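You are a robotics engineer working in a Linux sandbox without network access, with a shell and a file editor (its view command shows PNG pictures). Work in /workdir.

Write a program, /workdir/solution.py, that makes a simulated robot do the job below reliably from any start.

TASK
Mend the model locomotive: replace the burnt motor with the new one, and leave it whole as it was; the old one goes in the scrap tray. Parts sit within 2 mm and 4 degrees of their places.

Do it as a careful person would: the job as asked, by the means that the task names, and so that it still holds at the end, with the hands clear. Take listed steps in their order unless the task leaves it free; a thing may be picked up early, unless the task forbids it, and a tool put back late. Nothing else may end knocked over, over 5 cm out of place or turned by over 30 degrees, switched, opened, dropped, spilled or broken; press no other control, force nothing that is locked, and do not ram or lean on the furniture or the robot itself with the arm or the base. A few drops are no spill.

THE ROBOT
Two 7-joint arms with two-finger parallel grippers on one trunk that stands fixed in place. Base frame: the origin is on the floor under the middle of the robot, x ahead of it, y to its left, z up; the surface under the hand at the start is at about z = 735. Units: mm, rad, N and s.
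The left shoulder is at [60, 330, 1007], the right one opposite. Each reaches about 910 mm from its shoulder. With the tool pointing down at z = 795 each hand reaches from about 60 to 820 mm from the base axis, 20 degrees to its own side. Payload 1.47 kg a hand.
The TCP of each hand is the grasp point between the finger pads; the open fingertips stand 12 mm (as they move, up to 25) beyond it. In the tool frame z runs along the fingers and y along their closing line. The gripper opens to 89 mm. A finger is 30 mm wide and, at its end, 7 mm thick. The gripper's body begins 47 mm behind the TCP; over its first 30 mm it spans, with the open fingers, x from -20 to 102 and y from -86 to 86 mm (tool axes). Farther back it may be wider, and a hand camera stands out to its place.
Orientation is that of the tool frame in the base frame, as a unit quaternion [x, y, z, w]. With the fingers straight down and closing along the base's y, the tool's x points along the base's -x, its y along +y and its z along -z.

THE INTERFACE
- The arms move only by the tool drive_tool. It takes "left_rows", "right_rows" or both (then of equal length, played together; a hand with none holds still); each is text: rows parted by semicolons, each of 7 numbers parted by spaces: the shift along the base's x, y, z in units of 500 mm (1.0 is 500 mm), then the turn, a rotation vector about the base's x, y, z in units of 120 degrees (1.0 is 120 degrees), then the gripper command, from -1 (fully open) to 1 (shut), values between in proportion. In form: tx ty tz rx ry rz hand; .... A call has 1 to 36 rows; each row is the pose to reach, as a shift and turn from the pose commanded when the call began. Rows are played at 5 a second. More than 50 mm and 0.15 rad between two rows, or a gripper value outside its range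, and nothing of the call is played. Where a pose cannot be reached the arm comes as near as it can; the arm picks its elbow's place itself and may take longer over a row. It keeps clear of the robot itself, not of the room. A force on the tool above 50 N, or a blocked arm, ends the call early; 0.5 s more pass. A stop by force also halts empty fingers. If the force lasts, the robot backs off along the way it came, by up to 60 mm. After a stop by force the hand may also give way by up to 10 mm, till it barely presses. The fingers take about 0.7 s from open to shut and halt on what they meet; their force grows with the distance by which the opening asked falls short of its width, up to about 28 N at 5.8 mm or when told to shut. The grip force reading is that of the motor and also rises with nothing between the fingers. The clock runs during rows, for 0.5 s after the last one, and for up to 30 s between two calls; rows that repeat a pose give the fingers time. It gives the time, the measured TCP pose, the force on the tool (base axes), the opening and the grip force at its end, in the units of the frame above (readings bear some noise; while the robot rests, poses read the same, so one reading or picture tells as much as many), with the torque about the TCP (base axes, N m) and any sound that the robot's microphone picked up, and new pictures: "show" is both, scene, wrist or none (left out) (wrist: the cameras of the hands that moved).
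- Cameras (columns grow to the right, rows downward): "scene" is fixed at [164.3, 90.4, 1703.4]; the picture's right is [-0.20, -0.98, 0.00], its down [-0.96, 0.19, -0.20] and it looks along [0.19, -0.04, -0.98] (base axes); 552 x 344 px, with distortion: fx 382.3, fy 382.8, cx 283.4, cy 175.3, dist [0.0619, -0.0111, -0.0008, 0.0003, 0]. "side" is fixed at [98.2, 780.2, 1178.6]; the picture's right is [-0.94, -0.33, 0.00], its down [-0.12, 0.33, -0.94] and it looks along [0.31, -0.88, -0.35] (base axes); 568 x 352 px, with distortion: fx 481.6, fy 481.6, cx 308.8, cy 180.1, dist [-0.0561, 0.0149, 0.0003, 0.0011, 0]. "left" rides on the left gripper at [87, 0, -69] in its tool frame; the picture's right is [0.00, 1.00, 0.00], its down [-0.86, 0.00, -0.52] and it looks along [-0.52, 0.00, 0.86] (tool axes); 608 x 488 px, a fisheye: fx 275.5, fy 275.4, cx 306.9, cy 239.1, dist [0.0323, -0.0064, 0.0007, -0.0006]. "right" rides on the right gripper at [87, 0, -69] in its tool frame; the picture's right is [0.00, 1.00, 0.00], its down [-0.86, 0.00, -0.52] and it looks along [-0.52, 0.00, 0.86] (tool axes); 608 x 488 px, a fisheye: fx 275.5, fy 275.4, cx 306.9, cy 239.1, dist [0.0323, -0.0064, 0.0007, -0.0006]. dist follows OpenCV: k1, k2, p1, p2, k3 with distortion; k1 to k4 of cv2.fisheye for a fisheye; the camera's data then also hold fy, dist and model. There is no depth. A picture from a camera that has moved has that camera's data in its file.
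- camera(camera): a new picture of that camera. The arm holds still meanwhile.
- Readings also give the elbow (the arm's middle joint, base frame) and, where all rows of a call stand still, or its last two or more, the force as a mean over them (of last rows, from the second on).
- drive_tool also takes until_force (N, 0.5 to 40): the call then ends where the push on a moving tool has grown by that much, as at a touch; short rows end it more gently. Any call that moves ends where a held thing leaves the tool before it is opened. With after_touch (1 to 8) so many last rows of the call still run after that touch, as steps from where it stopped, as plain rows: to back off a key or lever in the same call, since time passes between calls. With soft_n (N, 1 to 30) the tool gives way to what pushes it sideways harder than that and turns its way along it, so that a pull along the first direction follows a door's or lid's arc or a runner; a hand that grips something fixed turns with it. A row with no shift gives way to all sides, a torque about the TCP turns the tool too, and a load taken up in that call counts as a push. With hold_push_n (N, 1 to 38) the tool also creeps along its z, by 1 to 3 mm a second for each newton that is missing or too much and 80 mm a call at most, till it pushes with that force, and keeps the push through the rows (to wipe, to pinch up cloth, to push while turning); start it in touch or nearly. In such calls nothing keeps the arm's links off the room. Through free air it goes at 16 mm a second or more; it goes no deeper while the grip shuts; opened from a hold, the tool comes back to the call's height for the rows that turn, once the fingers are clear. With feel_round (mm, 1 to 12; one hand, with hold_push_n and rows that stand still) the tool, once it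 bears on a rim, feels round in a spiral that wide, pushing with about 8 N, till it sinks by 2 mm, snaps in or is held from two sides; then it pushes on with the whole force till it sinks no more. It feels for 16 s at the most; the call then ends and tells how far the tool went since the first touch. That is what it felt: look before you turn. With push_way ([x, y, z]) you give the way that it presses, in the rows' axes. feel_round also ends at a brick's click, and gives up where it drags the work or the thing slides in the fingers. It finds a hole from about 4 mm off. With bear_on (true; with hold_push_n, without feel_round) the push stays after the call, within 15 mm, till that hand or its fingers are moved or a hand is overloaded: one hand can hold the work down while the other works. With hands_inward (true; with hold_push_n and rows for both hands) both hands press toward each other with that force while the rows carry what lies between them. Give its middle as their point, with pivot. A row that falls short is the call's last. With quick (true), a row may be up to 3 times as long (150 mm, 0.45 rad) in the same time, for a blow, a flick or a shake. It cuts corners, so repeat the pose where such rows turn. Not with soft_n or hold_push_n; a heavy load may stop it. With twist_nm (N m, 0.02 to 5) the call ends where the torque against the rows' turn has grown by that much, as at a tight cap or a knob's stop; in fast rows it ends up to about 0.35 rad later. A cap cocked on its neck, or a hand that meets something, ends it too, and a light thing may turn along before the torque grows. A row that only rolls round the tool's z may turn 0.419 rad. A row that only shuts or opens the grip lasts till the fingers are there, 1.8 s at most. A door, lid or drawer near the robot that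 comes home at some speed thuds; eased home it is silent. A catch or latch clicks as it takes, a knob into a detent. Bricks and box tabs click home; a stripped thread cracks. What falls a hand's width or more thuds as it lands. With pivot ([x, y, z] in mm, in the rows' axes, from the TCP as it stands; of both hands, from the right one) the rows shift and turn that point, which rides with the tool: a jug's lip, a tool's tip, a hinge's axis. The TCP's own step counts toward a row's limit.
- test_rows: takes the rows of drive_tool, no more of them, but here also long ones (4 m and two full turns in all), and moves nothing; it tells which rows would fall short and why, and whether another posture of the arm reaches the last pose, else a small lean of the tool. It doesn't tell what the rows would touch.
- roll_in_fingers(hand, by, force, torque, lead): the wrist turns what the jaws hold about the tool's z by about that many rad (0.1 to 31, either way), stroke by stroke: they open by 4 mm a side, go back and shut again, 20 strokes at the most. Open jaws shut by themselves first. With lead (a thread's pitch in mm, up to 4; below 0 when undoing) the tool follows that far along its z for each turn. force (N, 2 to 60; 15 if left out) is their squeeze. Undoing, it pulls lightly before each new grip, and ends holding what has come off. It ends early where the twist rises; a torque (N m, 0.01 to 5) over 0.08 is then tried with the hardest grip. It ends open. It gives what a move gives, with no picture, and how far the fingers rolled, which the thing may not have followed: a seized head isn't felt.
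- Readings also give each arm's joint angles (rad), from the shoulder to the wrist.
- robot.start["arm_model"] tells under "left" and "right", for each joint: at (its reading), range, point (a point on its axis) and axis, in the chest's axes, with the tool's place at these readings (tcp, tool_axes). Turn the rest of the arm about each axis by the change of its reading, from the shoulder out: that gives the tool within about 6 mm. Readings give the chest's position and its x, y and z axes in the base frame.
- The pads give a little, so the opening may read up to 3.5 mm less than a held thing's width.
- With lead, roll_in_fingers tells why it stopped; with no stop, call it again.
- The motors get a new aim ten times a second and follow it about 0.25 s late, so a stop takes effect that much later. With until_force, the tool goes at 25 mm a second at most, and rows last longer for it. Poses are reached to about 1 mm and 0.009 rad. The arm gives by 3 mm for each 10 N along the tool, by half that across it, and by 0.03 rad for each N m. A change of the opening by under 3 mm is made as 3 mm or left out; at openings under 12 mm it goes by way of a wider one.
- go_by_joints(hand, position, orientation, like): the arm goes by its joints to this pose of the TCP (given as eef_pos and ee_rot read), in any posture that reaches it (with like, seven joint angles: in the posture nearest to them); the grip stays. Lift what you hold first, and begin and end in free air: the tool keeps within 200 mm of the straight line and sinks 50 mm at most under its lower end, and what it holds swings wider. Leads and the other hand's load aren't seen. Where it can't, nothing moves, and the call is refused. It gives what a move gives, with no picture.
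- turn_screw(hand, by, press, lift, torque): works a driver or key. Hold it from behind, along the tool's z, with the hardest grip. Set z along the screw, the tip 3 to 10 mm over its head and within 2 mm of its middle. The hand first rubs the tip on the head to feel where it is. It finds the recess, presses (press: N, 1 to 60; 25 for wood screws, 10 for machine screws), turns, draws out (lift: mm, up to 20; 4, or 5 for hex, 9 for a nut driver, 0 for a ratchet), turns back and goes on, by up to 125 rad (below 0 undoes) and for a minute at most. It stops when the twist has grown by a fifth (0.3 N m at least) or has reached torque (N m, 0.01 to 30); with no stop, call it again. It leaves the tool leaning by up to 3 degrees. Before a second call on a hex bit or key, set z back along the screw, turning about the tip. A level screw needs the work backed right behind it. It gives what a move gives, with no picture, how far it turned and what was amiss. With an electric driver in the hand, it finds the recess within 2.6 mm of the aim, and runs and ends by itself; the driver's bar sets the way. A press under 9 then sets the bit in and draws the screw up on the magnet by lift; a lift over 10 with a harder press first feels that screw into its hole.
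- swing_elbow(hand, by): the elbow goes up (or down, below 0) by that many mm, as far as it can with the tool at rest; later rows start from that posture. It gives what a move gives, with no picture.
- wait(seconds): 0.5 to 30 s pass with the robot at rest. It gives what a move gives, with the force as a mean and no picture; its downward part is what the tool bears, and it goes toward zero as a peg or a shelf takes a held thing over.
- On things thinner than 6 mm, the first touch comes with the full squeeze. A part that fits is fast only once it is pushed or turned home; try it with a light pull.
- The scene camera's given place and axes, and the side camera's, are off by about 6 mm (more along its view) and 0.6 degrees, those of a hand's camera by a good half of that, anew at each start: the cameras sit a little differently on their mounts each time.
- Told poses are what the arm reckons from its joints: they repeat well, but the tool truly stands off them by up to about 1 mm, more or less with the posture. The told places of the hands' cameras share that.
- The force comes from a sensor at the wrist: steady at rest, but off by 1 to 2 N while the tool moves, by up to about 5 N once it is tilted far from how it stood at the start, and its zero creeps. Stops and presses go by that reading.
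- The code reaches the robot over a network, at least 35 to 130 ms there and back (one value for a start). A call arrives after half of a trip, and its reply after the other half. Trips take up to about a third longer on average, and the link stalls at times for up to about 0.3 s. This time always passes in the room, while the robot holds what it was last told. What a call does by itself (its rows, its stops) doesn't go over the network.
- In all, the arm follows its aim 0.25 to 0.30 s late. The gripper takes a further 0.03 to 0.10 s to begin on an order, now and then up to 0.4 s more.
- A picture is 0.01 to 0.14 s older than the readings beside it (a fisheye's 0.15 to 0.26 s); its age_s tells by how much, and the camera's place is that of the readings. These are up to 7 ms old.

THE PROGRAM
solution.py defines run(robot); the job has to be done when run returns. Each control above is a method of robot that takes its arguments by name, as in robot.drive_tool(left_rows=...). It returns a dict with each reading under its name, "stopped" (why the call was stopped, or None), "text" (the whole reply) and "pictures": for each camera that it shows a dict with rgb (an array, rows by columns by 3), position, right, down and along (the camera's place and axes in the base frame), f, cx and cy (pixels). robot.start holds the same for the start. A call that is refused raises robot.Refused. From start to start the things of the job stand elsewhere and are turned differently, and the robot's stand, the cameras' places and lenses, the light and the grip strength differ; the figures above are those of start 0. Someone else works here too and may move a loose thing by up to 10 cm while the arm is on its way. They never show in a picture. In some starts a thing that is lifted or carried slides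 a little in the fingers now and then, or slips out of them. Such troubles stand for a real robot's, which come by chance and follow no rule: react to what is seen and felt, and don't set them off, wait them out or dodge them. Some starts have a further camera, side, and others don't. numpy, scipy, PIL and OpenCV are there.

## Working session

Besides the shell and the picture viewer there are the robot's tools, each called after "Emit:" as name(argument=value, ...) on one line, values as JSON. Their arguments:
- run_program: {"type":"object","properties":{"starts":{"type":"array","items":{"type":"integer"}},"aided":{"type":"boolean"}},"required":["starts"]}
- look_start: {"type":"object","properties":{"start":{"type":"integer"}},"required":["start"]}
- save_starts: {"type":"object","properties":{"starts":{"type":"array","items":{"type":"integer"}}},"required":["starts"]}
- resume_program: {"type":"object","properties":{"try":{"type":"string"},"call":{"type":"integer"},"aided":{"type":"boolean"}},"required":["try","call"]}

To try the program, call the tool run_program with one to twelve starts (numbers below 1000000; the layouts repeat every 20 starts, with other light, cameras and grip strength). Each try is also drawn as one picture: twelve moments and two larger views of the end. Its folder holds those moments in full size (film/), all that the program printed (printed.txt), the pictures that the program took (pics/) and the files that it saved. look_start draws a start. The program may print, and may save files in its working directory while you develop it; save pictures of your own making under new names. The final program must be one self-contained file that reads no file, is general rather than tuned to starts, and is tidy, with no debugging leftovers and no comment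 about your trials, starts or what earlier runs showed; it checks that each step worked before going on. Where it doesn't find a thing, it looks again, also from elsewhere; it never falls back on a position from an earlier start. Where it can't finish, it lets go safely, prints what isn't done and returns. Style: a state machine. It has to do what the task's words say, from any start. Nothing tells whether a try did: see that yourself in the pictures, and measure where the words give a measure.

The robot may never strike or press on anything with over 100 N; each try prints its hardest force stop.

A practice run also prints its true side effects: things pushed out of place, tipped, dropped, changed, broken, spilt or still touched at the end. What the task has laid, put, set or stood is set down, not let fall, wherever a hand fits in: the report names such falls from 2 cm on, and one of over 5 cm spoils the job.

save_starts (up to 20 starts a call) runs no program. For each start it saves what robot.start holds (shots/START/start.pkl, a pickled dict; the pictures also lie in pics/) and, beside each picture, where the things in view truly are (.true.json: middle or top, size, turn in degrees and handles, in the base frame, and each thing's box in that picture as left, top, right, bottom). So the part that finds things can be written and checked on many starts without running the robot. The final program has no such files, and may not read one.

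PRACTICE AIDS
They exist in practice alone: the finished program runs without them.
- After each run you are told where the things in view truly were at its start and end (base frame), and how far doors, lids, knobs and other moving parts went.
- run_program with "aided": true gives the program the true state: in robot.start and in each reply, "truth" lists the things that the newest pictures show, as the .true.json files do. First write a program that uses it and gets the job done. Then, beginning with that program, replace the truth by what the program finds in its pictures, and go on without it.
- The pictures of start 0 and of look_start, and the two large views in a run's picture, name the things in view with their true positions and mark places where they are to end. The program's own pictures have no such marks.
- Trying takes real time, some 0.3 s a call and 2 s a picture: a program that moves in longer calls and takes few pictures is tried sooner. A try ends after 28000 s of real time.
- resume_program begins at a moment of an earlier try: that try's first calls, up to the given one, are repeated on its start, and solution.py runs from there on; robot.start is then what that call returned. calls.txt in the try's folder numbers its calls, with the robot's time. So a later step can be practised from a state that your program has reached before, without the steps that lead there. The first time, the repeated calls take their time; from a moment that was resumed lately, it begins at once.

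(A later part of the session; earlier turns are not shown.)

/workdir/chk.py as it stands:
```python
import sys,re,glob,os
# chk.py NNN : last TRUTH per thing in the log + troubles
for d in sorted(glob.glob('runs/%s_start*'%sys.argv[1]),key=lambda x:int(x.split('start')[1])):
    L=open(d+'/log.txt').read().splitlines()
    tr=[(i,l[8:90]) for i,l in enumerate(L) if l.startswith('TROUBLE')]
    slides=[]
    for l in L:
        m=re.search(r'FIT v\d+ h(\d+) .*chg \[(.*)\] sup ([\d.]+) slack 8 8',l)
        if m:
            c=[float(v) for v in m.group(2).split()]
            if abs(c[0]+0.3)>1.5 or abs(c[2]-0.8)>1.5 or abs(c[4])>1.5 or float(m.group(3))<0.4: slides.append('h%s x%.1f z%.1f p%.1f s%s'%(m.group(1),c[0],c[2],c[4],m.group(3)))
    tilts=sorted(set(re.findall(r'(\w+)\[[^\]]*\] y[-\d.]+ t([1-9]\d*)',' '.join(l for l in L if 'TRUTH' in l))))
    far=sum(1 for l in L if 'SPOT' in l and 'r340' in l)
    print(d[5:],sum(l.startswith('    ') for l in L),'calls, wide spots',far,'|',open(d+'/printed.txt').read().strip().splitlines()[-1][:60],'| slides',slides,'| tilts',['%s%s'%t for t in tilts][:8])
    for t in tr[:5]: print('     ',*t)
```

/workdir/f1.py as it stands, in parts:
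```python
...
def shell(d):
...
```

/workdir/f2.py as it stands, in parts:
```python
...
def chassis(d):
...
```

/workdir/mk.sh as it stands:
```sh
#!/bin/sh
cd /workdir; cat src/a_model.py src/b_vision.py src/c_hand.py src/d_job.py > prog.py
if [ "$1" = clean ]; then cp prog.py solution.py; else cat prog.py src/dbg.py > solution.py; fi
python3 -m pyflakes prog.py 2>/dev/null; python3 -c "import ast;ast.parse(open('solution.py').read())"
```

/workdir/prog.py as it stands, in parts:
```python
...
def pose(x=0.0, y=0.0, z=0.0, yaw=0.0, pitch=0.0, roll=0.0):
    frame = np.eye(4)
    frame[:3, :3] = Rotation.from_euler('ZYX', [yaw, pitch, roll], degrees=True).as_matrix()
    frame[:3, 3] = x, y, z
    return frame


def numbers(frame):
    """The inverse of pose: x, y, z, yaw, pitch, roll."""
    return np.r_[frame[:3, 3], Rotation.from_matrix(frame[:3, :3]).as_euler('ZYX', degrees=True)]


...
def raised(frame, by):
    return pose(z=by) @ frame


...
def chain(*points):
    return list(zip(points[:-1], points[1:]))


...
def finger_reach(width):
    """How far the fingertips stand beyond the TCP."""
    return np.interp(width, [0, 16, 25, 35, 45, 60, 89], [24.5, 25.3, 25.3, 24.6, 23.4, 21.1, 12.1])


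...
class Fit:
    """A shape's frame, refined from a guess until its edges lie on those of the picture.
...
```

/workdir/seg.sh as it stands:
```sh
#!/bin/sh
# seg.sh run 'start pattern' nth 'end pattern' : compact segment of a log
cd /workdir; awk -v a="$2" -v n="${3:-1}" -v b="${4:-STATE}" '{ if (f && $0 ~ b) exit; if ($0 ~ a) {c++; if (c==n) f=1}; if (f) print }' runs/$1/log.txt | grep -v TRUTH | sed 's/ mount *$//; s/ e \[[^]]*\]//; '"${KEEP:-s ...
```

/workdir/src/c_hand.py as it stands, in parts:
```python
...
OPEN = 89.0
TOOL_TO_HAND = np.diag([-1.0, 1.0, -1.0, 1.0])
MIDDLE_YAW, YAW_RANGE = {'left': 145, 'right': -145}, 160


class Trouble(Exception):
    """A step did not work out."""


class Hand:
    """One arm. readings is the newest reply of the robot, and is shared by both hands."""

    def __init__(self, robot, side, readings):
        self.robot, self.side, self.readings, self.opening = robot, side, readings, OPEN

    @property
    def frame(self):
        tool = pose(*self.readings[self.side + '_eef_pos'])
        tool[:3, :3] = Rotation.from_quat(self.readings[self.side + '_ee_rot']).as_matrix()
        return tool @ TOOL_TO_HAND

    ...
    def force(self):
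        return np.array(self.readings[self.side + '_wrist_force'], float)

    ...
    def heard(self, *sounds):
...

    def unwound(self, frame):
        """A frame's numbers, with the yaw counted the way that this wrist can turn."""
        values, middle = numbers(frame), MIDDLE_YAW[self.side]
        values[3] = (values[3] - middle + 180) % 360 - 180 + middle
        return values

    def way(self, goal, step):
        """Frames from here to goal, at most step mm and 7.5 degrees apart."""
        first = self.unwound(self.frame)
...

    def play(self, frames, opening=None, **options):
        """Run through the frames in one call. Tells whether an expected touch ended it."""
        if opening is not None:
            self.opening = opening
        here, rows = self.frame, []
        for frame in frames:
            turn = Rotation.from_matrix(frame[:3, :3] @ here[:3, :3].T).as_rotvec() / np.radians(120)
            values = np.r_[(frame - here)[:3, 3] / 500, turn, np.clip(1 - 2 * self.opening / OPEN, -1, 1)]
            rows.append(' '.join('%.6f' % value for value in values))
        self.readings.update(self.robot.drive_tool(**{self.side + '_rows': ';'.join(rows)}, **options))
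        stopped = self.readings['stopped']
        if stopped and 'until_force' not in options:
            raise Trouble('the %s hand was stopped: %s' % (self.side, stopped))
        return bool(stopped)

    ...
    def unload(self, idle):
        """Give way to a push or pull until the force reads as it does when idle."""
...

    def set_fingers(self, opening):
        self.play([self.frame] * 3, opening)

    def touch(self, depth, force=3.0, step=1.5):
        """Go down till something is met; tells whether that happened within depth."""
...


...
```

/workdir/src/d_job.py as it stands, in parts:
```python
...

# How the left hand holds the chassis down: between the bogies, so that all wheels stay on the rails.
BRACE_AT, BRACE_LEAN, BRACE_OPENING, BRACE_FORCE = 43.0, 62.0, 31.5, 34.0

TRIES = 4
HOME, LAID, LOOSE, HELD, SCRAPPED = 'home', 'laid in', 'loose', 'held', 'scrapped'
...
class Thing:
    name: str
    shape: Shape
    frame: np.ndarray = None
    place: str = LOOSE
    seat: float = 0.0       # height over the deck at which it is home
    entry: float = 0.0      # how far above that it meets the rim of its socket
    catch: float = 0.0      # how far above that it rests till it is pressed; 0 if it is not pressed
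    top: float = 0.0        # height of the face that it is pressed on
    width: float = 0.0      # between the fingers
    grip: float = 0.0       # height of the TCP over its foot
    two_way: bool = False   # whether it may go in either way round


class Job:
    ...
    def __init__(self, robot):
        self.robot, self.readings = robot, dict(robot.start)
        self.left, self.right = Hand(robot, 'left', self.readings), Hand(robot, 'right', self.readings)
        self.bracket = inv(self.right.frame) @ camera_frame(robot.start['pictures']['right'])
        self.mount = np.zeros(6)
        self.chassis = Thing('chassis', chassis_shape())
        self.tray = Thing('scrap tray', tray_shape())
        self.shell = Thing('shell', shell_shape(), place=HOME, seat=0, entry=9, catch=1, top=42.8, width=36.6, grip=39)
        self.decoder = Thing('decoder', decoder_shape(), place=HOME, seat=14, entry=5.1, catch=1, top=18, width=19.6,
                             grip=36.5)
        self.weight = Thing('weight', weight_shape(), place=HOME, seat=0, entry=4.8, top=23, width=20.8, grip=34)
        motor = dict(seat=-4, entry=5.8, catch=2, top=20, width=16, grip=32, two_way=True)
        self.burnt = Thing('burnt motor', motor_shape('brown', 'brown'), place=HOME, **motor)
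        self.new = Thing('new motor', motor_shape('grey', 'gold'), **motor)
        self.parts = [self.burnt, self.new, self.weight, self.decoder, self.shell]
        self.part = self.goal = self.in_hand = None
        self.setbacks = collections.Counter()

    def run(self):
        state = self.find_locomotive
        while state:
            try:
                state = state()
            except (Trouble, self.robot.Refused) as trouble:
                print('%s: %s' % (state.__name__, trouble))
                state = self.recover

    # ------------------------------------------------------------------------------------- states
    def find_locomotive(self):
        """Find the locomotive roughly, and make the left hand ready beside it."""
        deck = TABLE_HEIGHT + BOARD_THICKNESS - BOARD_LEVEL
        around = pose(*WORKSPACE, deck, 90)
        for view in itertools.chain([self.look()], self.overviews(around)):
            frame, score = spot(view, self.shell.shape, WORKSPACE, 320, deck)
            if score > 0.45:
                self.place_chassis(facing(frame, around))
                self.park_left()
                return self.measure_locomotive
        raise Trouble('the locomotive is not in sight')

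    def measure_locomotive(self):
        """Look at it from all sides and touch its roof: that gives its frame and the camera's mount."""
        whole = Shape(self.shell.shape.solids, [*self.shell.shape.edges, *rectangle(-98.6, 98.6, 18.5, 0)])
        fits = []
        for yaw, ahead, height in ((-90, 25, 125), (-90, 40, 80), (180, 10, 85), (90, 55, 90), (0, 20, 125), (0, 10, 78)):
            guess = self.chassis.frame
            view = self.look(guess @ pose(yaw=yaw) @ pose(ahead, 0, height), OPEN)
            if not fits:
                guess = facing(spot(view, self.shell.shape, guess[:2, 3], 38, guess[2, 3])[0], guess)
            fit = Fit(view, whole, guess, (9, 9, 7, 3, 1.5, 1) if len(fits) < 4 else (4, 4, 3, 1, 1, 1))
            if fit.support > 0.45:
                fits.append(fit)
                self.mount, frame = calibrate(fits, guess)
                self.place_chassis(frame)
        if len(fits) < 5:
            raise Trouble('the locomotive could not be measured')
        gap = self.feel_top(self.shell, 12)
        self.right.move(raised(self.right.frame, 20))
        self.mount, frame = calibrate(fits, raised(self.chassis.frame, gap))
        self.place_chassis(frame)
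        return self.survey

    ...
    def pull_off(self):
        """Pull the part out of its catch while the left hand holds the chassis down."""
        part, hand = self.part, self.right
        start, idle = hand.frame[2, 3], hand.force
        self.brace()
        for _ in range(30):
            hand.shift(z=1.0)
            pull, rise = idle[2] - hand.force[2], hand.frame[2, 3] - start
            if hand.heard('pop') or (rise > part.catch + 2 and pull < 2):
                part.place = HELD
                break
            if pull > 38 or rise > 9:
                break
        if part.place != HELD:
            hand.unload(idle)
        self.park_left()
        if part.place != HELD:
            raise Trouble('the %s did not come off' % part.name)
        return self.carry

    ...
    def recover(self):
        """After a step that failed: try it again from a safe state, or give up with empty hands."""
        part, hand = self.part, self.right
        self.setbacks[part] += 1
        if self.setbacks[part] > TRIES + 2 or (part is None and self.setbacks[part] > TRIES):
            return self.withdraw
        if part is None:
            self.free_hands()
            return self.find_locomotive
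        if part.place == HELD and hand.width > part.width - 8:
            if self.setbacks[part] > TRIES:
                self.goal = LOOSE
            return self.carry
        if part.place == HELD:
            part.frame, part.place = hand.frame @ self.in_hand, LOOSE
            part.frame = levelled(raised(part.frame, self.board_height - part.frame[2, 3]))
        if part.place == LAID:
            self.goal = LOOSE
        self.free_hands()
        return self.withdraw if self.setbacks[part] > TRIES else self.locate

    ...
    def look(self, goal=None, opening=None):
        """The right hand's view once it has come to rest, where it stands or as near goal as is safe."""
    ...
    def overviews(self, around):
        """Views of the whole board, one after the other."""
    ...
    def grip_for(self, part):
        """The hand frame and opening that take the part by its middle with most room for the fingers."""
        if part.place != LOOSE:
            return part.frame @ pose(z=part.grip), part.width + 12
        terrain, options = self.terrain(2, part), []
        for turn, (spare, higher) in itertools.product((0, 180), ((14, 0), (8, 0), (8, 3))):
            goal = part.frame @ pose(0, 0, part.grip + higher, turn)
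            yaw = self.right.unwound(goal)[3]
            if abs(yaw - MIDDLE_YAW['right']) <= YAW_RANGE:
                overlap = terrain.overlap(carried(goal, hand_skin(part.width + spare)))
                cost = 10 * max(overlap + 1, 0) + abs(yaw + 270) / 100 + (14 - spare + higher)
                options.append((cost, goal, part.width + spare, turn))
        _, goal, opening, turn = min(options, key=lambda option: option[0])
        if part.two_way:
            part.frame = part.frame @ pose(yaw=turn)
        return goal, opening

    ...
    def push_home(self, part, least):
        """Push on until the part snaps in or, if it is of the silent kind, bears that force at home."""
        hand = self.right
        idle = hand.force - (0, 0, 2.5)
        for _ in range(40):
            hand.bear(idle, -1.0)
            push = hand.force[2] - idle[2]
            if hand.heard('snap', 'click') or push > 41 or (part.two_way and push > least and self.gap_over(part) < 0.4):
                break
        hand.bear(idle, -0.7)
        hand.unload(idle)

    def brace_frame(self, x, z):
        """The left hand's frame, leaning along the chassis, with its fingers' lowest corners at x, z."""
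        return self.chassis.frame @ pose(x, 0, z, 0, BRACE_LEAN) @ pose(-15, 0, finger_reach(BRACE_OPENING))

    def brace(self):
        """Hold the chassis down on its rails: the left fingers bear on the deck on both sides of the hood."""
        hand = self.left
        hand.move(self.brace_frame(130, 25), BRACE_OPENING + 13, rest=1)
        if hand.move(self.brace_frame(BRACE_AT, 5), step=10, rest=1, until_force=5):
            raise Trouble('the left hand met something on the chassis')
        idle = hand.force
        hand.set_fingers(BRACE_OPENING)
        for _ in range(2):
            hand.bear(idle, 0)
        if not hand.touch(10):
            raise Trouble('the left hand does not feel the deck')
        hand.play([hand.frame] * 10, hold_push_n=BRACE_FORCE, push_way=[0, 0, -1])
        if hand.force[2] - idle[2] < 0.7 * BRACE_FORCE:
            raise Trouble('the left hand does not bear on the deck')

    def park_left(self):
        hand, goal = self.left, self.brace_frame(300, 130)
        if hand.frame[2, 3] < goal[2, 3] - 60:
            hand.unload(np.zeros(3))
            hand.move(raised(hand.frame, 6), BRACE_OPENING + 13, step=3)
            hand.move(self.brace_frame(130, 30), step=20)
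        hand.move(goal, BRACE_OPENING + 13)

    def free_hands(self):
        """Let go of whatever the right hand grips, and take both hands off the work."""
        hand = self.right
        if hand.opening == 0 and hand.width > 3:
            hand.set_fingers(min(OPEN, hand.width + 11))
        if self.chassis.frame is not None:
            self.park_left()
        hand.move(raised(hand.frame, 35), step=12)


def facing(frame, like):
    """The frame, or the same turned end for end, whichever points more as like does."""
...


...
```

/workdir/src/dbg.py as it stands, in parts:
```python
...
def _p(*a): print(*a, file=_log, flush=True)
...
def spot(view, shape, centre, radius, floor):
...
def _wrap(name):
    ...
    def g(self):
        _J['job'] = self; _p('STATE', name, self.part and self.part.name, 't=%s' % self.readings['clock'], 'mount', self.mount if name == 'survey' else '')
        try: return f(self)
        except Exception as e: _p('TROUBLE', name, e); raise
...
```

```bash
cd /workdir && grep -oh "stopped in row [0-9]* ([a-z ]*): .*" runs/0{17,18,24}_start*/log.txt | sed 's/row [0-9]*/row N/; s/[0-9.]* N/X N/g; s/ until_force.*//' | cut -c1-220 | sort | uniq -c | sort -rn | head; python3 - <<'E'
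import re
p='src/c_hand.py'; s=open(p).read()
s=s.replace("""MIDDLE_YAW, YAW_RANGE = {'left': 145, 'right': -145}, 160
""","""SHOULDER = (60.0, 330.0)
""")
s=s.replace("""        self.robot, self.side, self.readings, self.opening = robot, side, readings, OPEN
""","""        self.robot, self.side, self.readings, self.opening = robot, side, readings, OPEN
        self.mirror = 1 if side == 'left' else -1
""")
s=s.replace("""        values, middle = numbers(frame), MIDDLE_YAW[self.side]
        values[3] = (values[3] - middle + 180) % 360 - 180 + middle
        return values
""","""        values, middle = numbers(frame), 145 * self.mirror
        values[3] = (values[3] - middle + 180) % 360 - 180 + middle
        return values

    def posture(self, frame):
        \"\"\"Roughly the joint angles that reach an upright frame with the elbow up.\"\"\"
        x, y, _, yaw, _, _ = self.unwound(frame)
        inward = np.arctan2(SHOULDER[1] - self.mirror * y, x - SHOULDER[0])
        return [inward, 0.0, 0.0, 2.0, 0.0, 1.2, inward + self.mirror * np.radians(yaw) - np.pi]

    def swing_to(self, goal):
        \"\"\"Go by the joints through free air, to end with the elbow up and the wrist unwound.\"\"\"
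        quaternion = Rotation.from_matrix((goal @ TOOL_TO_HAND)[:3, :3]).as_quat()
        self.readings.update(self.robot.go_by_joints(
            hand=self.side, position=goal[:3, 3].tolist(), orientation=quaternion.tolist(),
            like=np.clip(self.posture(goal), -3, 3).tolist()))
""")
a=s.index("        stopped = self.readings['stopped']"); b=s.index("    def set_fingers")
s=s[:a]+'''        stopped = self.readings['stopped'] or ''
        if '(left hand): the held thing left' in stopped:
            return False        # The left hand only ever bears on the chassis.
        if stopped and ('until_force' not in options or 'held thing' in stopped):
            raise Trouble('the %s hand was stopped: %s' % (self.side, stopped))
        return bool(stopped)

    def move(self, goal, opening=None, step=35, rest=0, **options):
        """Go straight to goal. Tells whether an expected touch ended the move."""
        for _ in range(5):
            rows = self.way(goal, step)
            if self.play(rows[:18] if len(rows) > 22 else rows + [goal] * rest, opening, **options):
                return True
            if len(rows) <= 22 and not self.readings['stopped']:
                break
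        miss = numbers(inv(goal) @ self.frame)
        if norm(miss[:3]) > 8 or norm(miss[3:]) > 4:
            raise OutOfReach('the %s hand cannot reach its pose' % self.side)
        return False

    def shift(self, x=0.0, y=0.0, z=0.0):
        """A small step from the commanded pose; the force is read at rest after it."""
        self.play([pose(x, y, z) @ self.frame] * 3)

    def step_straight(self, idle, z):
        """A small step up or down that gives way to the sideways force."""
        self.shift(*(0.35 * (self.force - idle)[:2]).clip(-1.2, 1.2), z)

    def bear(self, idle, force):
        """Step up or down till the hand bears straight down with this force; tells whether it does."""
        for _ in range(12):
            push = self.force - idle
            if abs(push[2] - force) < 3:
                return True
            self.step_straight(idle, np.clip(0.4 * (push[2] - force), -2.5, 3.5))
        return False

'''+s[b:]
s=s.replace('''    """A step did not work out."""
''','''    """A step did not work out."""


class OutOfReach(Trouble):
    """The arm, in the posture that it has, falls short of a pose."""
''')
open(p,'w').write(s)

p='src/d_job.py'; s=open(p).read()
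s=s.replace("""# How the left hand holds the chassis down: between the bogies, so that all wheels stay on the rails.
BRACE_AT, BRACE_LEAN, BRACE_OPENING, BRACE_FORCE = 43.0, 62.0, 31.5, 34.0
""","""# The left hand holds the chassis down between the bogies, so that all wheels stay on the rails.
BRACE_LEAN, BRACE_SPARE, BRACE_FORCES = 62.0, 13.0, (10.0, 36.0)
""")
s=s.replace("""    two_way: bool = False   # whether it may go in either way round
""","""    two_way: bool = False   # whether it may go in either way round
    brace: tuple = (48, 26)  # where along the deck, and how far apart, the left fingers bear while it is pulled
""")
s=s.replace("""place=HOME, seat=0, entry=9, catch=1, top=42.8, width=36.6, grip=39)""","""place=HOME, seat=0, entry=9, catch=1, top=42.8, width=36.6, grip=39,
                           brace=(43, 31.5))""")
s=s.replace("""        self.part = self.goal = self.in_hand = None
""","""        self.part = self.goal = self.target = self.in_hand = self.left_idle = self.trouble = None
""")
s=s.replace("""                state = self.recover
""","""                state, self.trouble = self.recover, trouble
""")
s=s.replace("""        for view in itertools.chain([self.look()], self.overviews(around)):
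""","""        self.left.swing_to(around @ pose(420, 30, 230))
        self.right.swing_to(around @ pose(-100, 20, 230))
        for view in self.overviews(around):
""")
s=s.replace("""            if not fits:
                guess = facing(spot(view, self.shell.shape, guess[:2, 3], 38, guess[2, 3])[0], guess)
            fit = Fit(view, whole, guess, (9, 9, 7, 3, 1.5, 1) if len(fits) < 4 else (4, 4, 3, 1, 1, 1))
            if fit.support > 0.45:
""","""            fit = Fit(view, whole, guess, (9, 9, 5, 3, 1.5, 1) if len(fits) < 4 else (4, 4, 3, 1, 1, 1))
            for level in guess[2, 3] + np.array([0, -6, 6, -12, 12, -18, 18]):
                if fit.support < 0.7:
                    spotted = facing(spot(view, self.shell.shape, guess[:2, 3], 38, level)[0], guess)
                    fit = max(fit, Fit(view, whole, spotted, (9, 9, 4, 3, 1.5, 1)), key=lambda fit: fit.support)
            if fit.support > 0.5:
""")
a=s.index("        start, idle = hand.frame[2, 3], hand.force\n        self.brace()"); b=s.index("        self.park_left()\n        if part.place != HELD:")
s=s[:a]+'''        start, idle, pull = hand.frame[2, 3], hand.force, 0.0
        self.brace()
        for _ in range(30):
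            needed = np.clip(1.8 * pull + 5, *BRACE_FORCES)
            if self.left.force[2] - self.left_idle[2] < needed - 3 and not self.left.bear(self.left_idle, needed):
                break
            hand.shift(z=1.0)
            pull, rise = idle[2] - hand.force[2], hand.frame[2, 3] - start
            if hand.heard('pop') or (rise > part.catch + 2 and pull < 2):
                part.place = HELD
                break
            if pull > 38 or rise > 9:
                break
        if part.place != HELD:
            hand.bear(idle, 0)
'''+s[b:]
s=s.replace("""        if part.place == HELD and hand.width > part.width - 8:
""","""        self.park_left()
        if isinstance(self.trouble, OutOfReach):
            hand.move(raised(hand.frame, self.board_height + 200 - hand.frame[2, 3]))
            hand.swing_to(hand.frame)
        if part.place == HELD and hand.width > part.width - 8:
""")
s=s.replace("""            if abs(yaw - MIDDLE_YAW['right']) <= YAW_RANGE:
""","""            if abs(self.right.posture(goal)[6]) < 2.75:
""")
s=s.replace("""            hand.bear(idle, -1.0)
""","""            hand.step_straight(idle, -1.0)
""").replace("""        hand.bear(idle, -0.7)
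        hand.unload(idle)
""","""        hand.step_straight(idle, -0.7)
        hand.bear(idle, 1)
""")
a=s.index("    def brace_frame"); b=s.index("    def free_hands")
s=s[:a]+'''    def brace_frame(self, x, z):
        """The left hand's frame, leaning along the chassis, with its fingers' lowest corners at x, z."""
        return self.chassis.frame @ pose(x, 0, z, 0, BRACE_LEAN) @ pose(-15, 0, finger_reach(30))

    def brace(self):
        """Set the left fingers on the deck, one on either side of what stands on it."""
        hand, (x, opening) = self.left, self.part.brace
        hand.move(self.brace_frame(130, 25), opening + BRACE_SPARE, rest=1)
        self.left_idle = hand.force
        if hand.move(self.brace_frame(x, 5), step=10, rest=1, until_force=5):
            raise Trouble('the left hand met something on the chassis')
        hand.set_fingers(opening)
        for _ in range(2):
            hand.step_straight(self.left_idle, 0)
        if not hand.touch(10):
            raise Trouble('the left hand does not feel the deck')

    def park_left(self):
        """Take the left hand off the chassis, to where the right one has room everywhere."""
        hand = self.left
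        if self.left_idle is not None:
            hand.bear(self.left_idle, 0)
            hand.move(raised(hand.frame, 6), self.part.brace[1] + BRACE_SPARE, step=3)
            hand.move(self.brace_frame(130, 30), step=20)
            self.left_idle = None
        hand.move(self.brace_frame(320, 150), 45)

'''+s[b:]
open(p,'w').write(s)
p='src/dbg.py'; s=open(p).read()
s=s.replace("""'t=%s' % self.readings['clock'],""","""'t=%s' % self.readings['clock'], 'J', *['%.1f' % j for j in self.readings['right_joint angles']], '|', *['%.1f' % j for j in self.readings['left_joint angles']],""")
s+='''_swing = Hand.swing_to
def _dswing(self, goal):
    _swing(self, goal); _J['n'] = _J.get('n', 0) + 1
    _p('    %d %s swing' % (_J['n'], self.side[0]), self.unwound(self.frame), self.readings[self.side + '_joint angles'], self.readings['stopped'] or '')
Hand.swing_to = _dswing
'''
open(p,'w').write(s)
E
./mk.sh
```

```text
    146 stopped in rowX N (right hand): the force on the tool changed by as much as was asked; the commanded pose now lies on the row's line, as far along as the tool got
     49 stopped in rowX N (left hand): the force on the tool changed by as much as was asked; the commanded pose now lies on the row's line, as far along as the tool got
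     48 stopped in rowX N (left hand): the held thing left the tool; the commanded pose is now the measured one
      6 stopped in rowX N (right hand): the force on the tool passed its limit at X N (the readings are from after the stop); the commanded pose is now the measured one
      6 stopped in rowX N (right hand): the force on the tool passed its limit at X N (the readings are from after the stop) (hand on the other arm); the commanded pose is now the measured one
      3 stopped in rowX N (left hand): the held thing left the tool; the commanded pose is now the measured one heard: pop
      2 stopped in rowX N (right hand): the held thing left the tool; the commanded pose is now the measured one
      2 stopped in rowX N (left hand): the force on the tool passed its limit at X N (the readings are from after the stop) (hand on the other arm); the commanded pose is now the measured one
      1 stopped in rowX N (left hand): the held thing left the tool; the commanded pose is now the measured one show
```

Emit:
run_program(starts=[7,14,15], aided=true)

```text
start 7: the program ran to its end; ended at 576 s after 380 calls; force stops 0; side effects: none; picture: runs/027_start7/film.png
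truly, at the start (base frame, mm): new motor middle [395.0, -47.0, 754.0], turned 45.0 degrees; locomotive shell middle [450.0, 115.0, 790.0], turned -90.0 degrees; scrap tray top [335.0, 280.0, 748.0], turned -90.0 degrees; blue lead middle [540.0, 521.0, 737.0]; locomotive leaflet middle [667.0, 115.0, 877.0], turned -90.0 degrees; locomotive chassis middle [450.0, 115.0, 770.0], turned -90.0 degrees; scrap tray middle [335.0, 280.0, 756.0], turned -90.0 degrees; yellow lead middle [625.0, 521.0, 737.0]; cream project board middle [510.0, 115.0, 749.0], turned -90.0 degrees; blue plug middle [520.0, 675.0, 741.0], turned -180.0 degrees; blue plug middle [560.0, 675.0, 741.0], turned -180.0 degrees; yellow plug middle [605.0, 675.0, 741.0], turned -180.0 degrees; yellow plug middle [645.0, 675.0, 741.0], turned -180.0 degrees
truly, at the end (base frame, mm): new motor middle [449.0, 114.0, 775.0], turned -90.0 degrees; locomotive shell middle [449.0, 114.0, 790.0], turned -90.0 degrees; burnt motor middle [335.0, 280.0, 758.0], turned -90.0 degrees; scrap tray top [335.0, 280.0, 748.0], turned -90.0 degrees; scrap tray middle [335.0, 280.0, 756.0], turned -90.0 degrees; blue lead middle [540.0, 521.0, 737.0]; locomotive chassis middle [449.0, 114.0, 770.0], turned -90.0 degrees; yellow lead middle [625.0, 521.0, 737.0]; cream project board middle [510.0, 115.0, 749.0], turned -90.0 degrees; blue plug middle [520.0, 675.0, 741.0], turned -180.0 degrees; blue plug middle [560.0, 675.0, 741.0], turned -180.0 degrees; yellow plug middle [605.0, 675.0, 741.0], turned -180.0 degrees; yellow plug middle [645.0, 675.0, 741.0], turned -180.0 degrees; locomotive leaflet middle [667.0, 115.0, 877.0], turned -90.0 degrees
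The locomotive is mended.

start 14: the program ran to its end; ended at 529 s after 361 calls; force stops 0; side effects: none; picture: runs/027_start14/film.png
truly, at the start (base frame, mm): new motor middle [361.0, -114.0, 754.0], turned -156.0 degrees; locomotive shell middle [400.0, 65.0, 790.0], turned -90.0 degrees; scrap tray top [283.0, 77.0, 748.0], turned -97.0 degrees; locomotive chassis middle [400.0, 65.0, 770.0], turned -90.0 degrees; locomotive leaflet middle [617.0, 65.0, 877.0], turned -90.0 degrees; cream project board middle [460.0, 65.0, 749.0], turned -90.0 degrees; scrap tray middle [283.0, 77.0, 756.0], turned -97.0 degrees; blue lead middle [490.0, 471.0, 737.0]
truly, at the end (base frame, mm): new motor middle [400.0, 64.0, 775.0], turned 91.0 degrees; locomotive shell middle [400.0, 64.0, 790.0], turned -89.0 degrees; burnt motor middle [283.0, 77.0, 758.0], turned -97.0 degrees; scrap tray top [283.0, 77.0, 748.0], turned -97.0 degrees; scrap tray middle [283.0, 77.0, 756.0], turned -97.0 degrees; locomotive chassis middle [400.0, 64.0, 770.0], turned -89.0 degrees; blue lead middle [490.0, 471.0, 737.0]; cream project board middle [460.0, 65.0, 749.0], turned -90.0 degrees; yellow lead middle [575.0, 471.0, 737.0]; blue plug middle [470.0, 625.0, 741.0], turned -180.0 degrees; blue plug middle [510.0, 625.0, 741.0], turned -180.0 degrees; locomotive leaflet middle [617.0, 65.0, 877.0], turned -90.0 degrees; yellow plug middle [555.0, 625.0, 741.0], turned -180.0 degrees; yellow plug middle [595.0, 625.0, 741.0], turned -180.0 degrees
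The locomotive is mended.

start 15: the program ran to its end; ended at 556 s after 356 calls; force stops 0; side effects: none; picture: runs/027_start15/film.png
truly, at the start (base frame, mm): new motor middle [440.0, -199.0, 754.0], turned 141.0 degrees; locomotive shell middle [500.0, -35.0, 790.0], turned -90.0 degrees; scrap tray top [385.0, 130.0, 748.0], turned -90.0 degrees; scrap tray middle [385.0, 130.0, 756.0], turned -90.0 degrees; locomotive chassis middle [500.0, -35.0, 770.0], turned -90.0 degrees; cream project board middle [560.0, -35.0, 749.0], turned -90.0 degrees; blue lead middle [590.0, 371.0, 737.0]; locomotive leaflet middle [717.0, -35.0, 877.0], turned -90.0 degrees; yellow lead middle [675.0, 371.0, 737.0]
truly, at the end (base frame, mm): new motor middle [499.0, -35.0, 775.0], turned 90.0 degrees; locomotive shell middle [499.0, -35.0, 790.0], turned -90.0 degrees; burnt motor middle [385.0, 131.0, 758.0], turned -90.0 degrees; scrap tray top [385.0, 130.0, 748.0], turned -90.0 degrees; scrap tray middle [385.0, 130.0, 756.0], turned -90.0 degrees; blue lead middle [590.0, 371.0, 737.0]; locomotive chassis middle [499.0, -35.0, 770.0], turned -90.0 degrees; yellow lead middle [675.0, 371.0, 737.0]; cream project board middle [560.0, -35.0, 749.0], turned -90.0 degrees; blue plug middle [570.0, 525.0, 741.0], turned -180.0 degrees; blue plug middle [610.0, 525.0, 741.0], turned -180.0 degrees; yellow plug middle [655.0, 525.0, 741.0], turned -180.0 degrees; yellow plug middle [695.0, 525.0, 741.0], turned -180.0 degrees; locomotive leaflet middle [717.0, -35.0, 877.0], turned -90.0 degrees
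The locomotive is mended.
```

```bash
cd /workdir && python3 chk.py 027; grep "^STATE \(carry\|lay_in\|survey\|inspect\)" runs/027_start7/log.txt | cut -c1-130;  KEEP='s/ T \[[^]]*\]//;' ./seg.sh 027_start14 'STATE pull_off shell' 1 'STATE' 130;  KEEP='s/ T \[[^]]*\]//;' ./seg.sh 027_start14 'STATE pull_off burnt' 1 'STATE' 130
```

```text
027_start7 380 calls, wide spots 2 | The locomotive is mended. | slides ['h23 x-0.4 z-2.1 p0.5 s0.85', 'h20 x-0.2 z0.3 p-0.2 s0.11'] | tilts ['bridge1', 'burnt1']
027_start14 361 calls, wide spots 2 | The locomotive is mended. | slides ['h20 x0.1 z1.0 p-0.3 s0.33'] | tilts ['burnt1', 'decoder1', 'new1']
027_start15 356 calls, wide spots 3 | The locomotive is mended. | slides ['h20 x0.0 z0.2 p-0.2 s0.39'] | tilts ['bridge1']
STATE survey None t=64.7 J 1.0 0.5 -0.2 1.7 0.1 1.0 2.3 | -0.4 0.4 -0.3 1.9 0.8 1.8 -2.6 mount [-0.4 -1.   3.3 -0.   0.2 -0.1]
STATE carry shell t=124.8 J 1.0 0.6 -0.2 1.7 0.1 0.9 2.3 | -0.5 0.3 -0.3 1.9 0.8 1.8 -2.6 mount 
STATE carry decoder t=178.7 J 1.0 0.6 -0.2 1.7 0.1 0.9 2.3 | -0.5 0.3 -0.2 1.9 0.8 1.8 -2.5 mount 
STATE carry weight t=204.8 J 1.0 0.6 -0.2 1.7 0.1 0.8 2.3 | -0.5 0.3 -0.2 1.9 0.8 1.8 -2.5 mount 
STATE carry burnt motor t=263.8 J 1.0 0.6 -0.1 1.7 0.1 0.8 2.3 | -0.5 0.3 -0.2 1.9 0.8 1.8 -2.5 mount 
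STATE carry new motor t=297.6 J 0.5 0.2 0.2 2.4 -0.1 0.5 -0.0 | -0.5 0.3 -0.2 1.9 0.8 1.8 -2.5 mount 
STATE lay_in new motor t=304.6 J 0.9 0.6 -0.1 1.7 0.1 0.9 2.4 | -0.5 0.3 -0.2 1.9 0.8 1.8 -2.5 mount 
STATE carry weight t=374.0 J 1.1 0.3 -0.0 2.3 0.0 0.6 2.6 | -0.5 0.3 -0.2 1.9 0.8 1.8 -2.5 mount 
STATE lay_in weight t=377.6 J 0.9 0.6 -0.1 1.7 0.0 0.9 2.4 | -0.5 0.3 -0.2 1.9 0.8 1.8 -2.5 mount 
STATE carry decoder t=422.1 J 0.8 0.6 -0.1 1.7 0.1 0.8 2.2 | -0.5 0.3 -0.2 1.9 0.8 1.8 -2.5 mount 
STATE lay_in decoder t=426.1 J 0.9 0.5 -0.1 1.7 0.1 0.9 2.4 | -0.5 0.3 -0.2 1.9 0.8 1.8 -2.5 mount 
STATE carry shell t=486.8 J 1.0 0.5 -0.1 2.0 0.0 0.7 2.5 | -0.5 0.3 -0.2 1.9 0.8 1.8 -2.5 mount 
STATE lay_in shell t=489.9 J 0.9 0.5 -0.1 1.7 0.1 0.9 2.4 | -0.5 0.3 -0.2 1.9 0.8 1.8 -2.5 mount 
STATE inspect shell t=562.5 J 0.9 0.5 -0.1 1.7 0.1 0.9 2.4 | -0.5 0.3 -0.2 1.9 0.8 1.8 -2.5 mount 
STATE pull_off shell t=71.5 J 0.9 0.4 -0.1 2.0 0.0 0.7 2.4 | -0.3 0.2 -0.4 2.2 0.8 1.7 -2.6
 36 l n8 [400.1 209.3 818.2 89.9 62.2 -0.1] F [0.8 -0.3 0.3] w 44.7 L0.3 
 37 l n10 [400.1 123.3 799.2 89.9 62.2 -0.1] F [0.5 -0.5 -0.1] w 44.7 L-0.1 until_force
 38 l n3 [400. 122.6 799.2 89.9 61.7 -0.1] F [-0.7 -0.1 0.] w 32.1 L0.0 
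 39 l n3 [400. 122.6 799.2 89.9 61.7 -0.1] F [-0.9 -0.1 0.1] w 32.1 L0.1 
 40 l n3 [399.9 122.6 799.2 89.9 61.7 -0.1] F [-0.2 -0.3 -0.1] w 32.1 L-0.1 
 41 l n7 [399.9 122.9 793.6 89.9 61.7 -0.1] F [0.3 -0.4 0.3] w 31.5 L0.3 TOUCH
 42 l n3 [400.1 123. 793.4 89.7 61.9 -0.4] F [0.6 -0.4 4.9] w 32.1 L4.9 
 43 l n3 [400.1 123.1 793.2 89.8 62.2 -0.2] F [-0.9 0.2 10.5] w 32.1 L10.5 
 44 r n3 [400.2 64.9 808. -269.8 0.4 0.1] F [1.2 0.5 -2.6] w 36.0 L10.7 
 45 r n3 [400.2 64.9 808. -269.8 0.4 0.1] F [1.2 1. -5.6] w 36.0 L10.6 
 46 l n3 [400.3 123.1 793.1 89.6 62.4 -0.3] F [-2.5 0.8 16.] w 32.4 L16.0 
 47 r n3 [400.2 64.8 808. -269.8 0.4 0.1] F [1.5 1.1 -8.9] w 36.0 L16.1 
 48 l n3 [400. 122.9 792.9 89.1 62.6 -0.8] F [-0.7 -1. 20.] w 32.1 L20.0 
 49 r n3 [400. 64.8 808. -269.8 0.4 -0.1] F [1.4 1.6 -11.8] w 36.0 L20.0 
 50 l n3 [400.3 122.7 792.6 89.5 62.8 -0.] F [-2.6 0.8 27.5] w 31.2 L27.5 heard: pop
 51 r n3 [399. 65.1 813.9 -269.8 0.4 0.2] F [-0.1 -1.1 0.3] w 36.0 L3.8 stopped in row 3 (left hand): the held thing left the tool
 52 l n3 [399.2 122.7 792.6 89.4 63.1 -0.2] F [2. -0.5 0.] w 33.6 L0.0 
 53 l n2 [399.4 122.6 798.3 90.3 63. 0.9] F [0.5 -0.3 0.] w 44.7 L0.0 
 54 l n5 [399.9 209.4 823.3 89.9 61.9 0.1] F [0.5 -0.5 -0.1] w 44.7 L-0.1 
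 55 l n7 [400.6 400.3 944.1 89.9 61.8 -0.1] F [0.9 -0.3 0.4] w 44.7 L0.4 
STATE pull_off burnt motor t=207.0 J 0.9 0.4 -0.0 2.0 0.0 0.7 2.4 | -0.4 0.1 -0.4 2.2 0.8 1.7 -2.6
 128 l n8 [398.6 208.5 818.1 89.9 61.9 0.1] F [0.5 -0.1 0.] w 38.7 L0.0 
 129 l n10 [399.5 127.4 799.8 89.9 61.9 0.1] F [0.5 -0.3 -0.1] w 38.7 L-0.1 until_force
 130 l n3 [399.4 127.4 799.8 89.9 61.9 0.1] F [0.4 -0.2 0.1] w 26.1 L0.1 
 131 l n3 [399.4 127.5 799.8 89.9 61.9 0.1] F [0.4 -0.2 0.1] w 26.1 L0.1 
 132 l n3 [399.4 127.4 799.8 89.9 61.9 0.1] F [0.4 -0.3 -0.3] w 26.1 L-0.3 
 133 l n7 [399.9 127.3 793.6 89.9 61.9 0.1] F [0.4 0.1 0.7] w 26.1 L0.7 TOUCH
 134 l n3 [400. 127.4 793.5 89.9 62.1 0.1] F [-0.4 0.5 5.7] w 26.1 L5.7 
 135 l n3 [400.1 127.4 793.4 89.9 62.3 0.1] F [-2.2 1.1 11.5] w 26.1 L11.5 
 136 r n3 [399. 63.1 796.8 -270.2 0.2 0.1] F [1.3 0.9 -0.2] w 15.9 L11.5 
 137 r n3 [399. 63.1 796.8 -270.2 0.2 -0.] F [1.5 1.4 -3.1] w 15.9 L11.6 
 138 r n3 [399. 63. 796.8 -270.2 0.2 -0.] F [1.8 1.8 -5.5] w 15.9 L11.8 
 139 l n3 [400. 127.4 793.3 89.3 62.6 -0.5] F [-0.6 -0.9 15.6] w 26.1 L15.6 
 140 r n3 [398.9 63. 796.9 -270.2 0.2 -0.] F [1.6 2.1 -8.2] w 15.9 L15.8 
 141 l n3 [400. 127.4 793.3 89.3 62.6 -0.5] F [-2.1 1.4 21.5] w 26.1 L21.5 
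 142 r n3 [398.8 62.8 797.5 -270.2 0.2 -0.] F [2. 2. -9.5] w 15.9 L21.6 
 143 r n3 [398.8 62.6 798.6 -270.2 0.2 -0.] F [1.9 2. -9.2] w 15.9 L21.6 
 144 r n3 [399. 63.5 804. -270.1 0.2 -0.] F [0. 0.2 -1.1] w 15.9 L20.9 
 145 r n3 [398.6 63.3 804.7 -270.1 0.2 -0.] F [-0.1 0.2 -0.9] w 15.9 L21.0 
 146 l n3 [399.8 127.4 793.4 89.4 62.5 -0.6] F [1.9 -1.9 12.4] w 26.1 L12.4 
 147 l n3 [399.6 127.3 793.5 89.6 62.1 -0.5] F [2.4 -0.9 4.7] w 25.5 L4.7 
 148 l n3 [398.3 127.5 793.7 90. 62. 0.] F [0.5 -0.4 0.] w 25.5 L0.0 
 149 l n2 [398.7 127.5 799.6 89.9 62.1 -0.1] F [0.3 -0.3 0.] w 38.7 L0.0 
 150 l n5 [398.9 208.7 824.1 89.9 62.1 -0.1] F [0.5 -0.4 -0.1] w 38.7 L-0.1 
 151 l n7 [400.5 398.5 943.9 90. 62. 0.] F [0.5 -0.3 -0.1] w 44.7 L-0.1 
```

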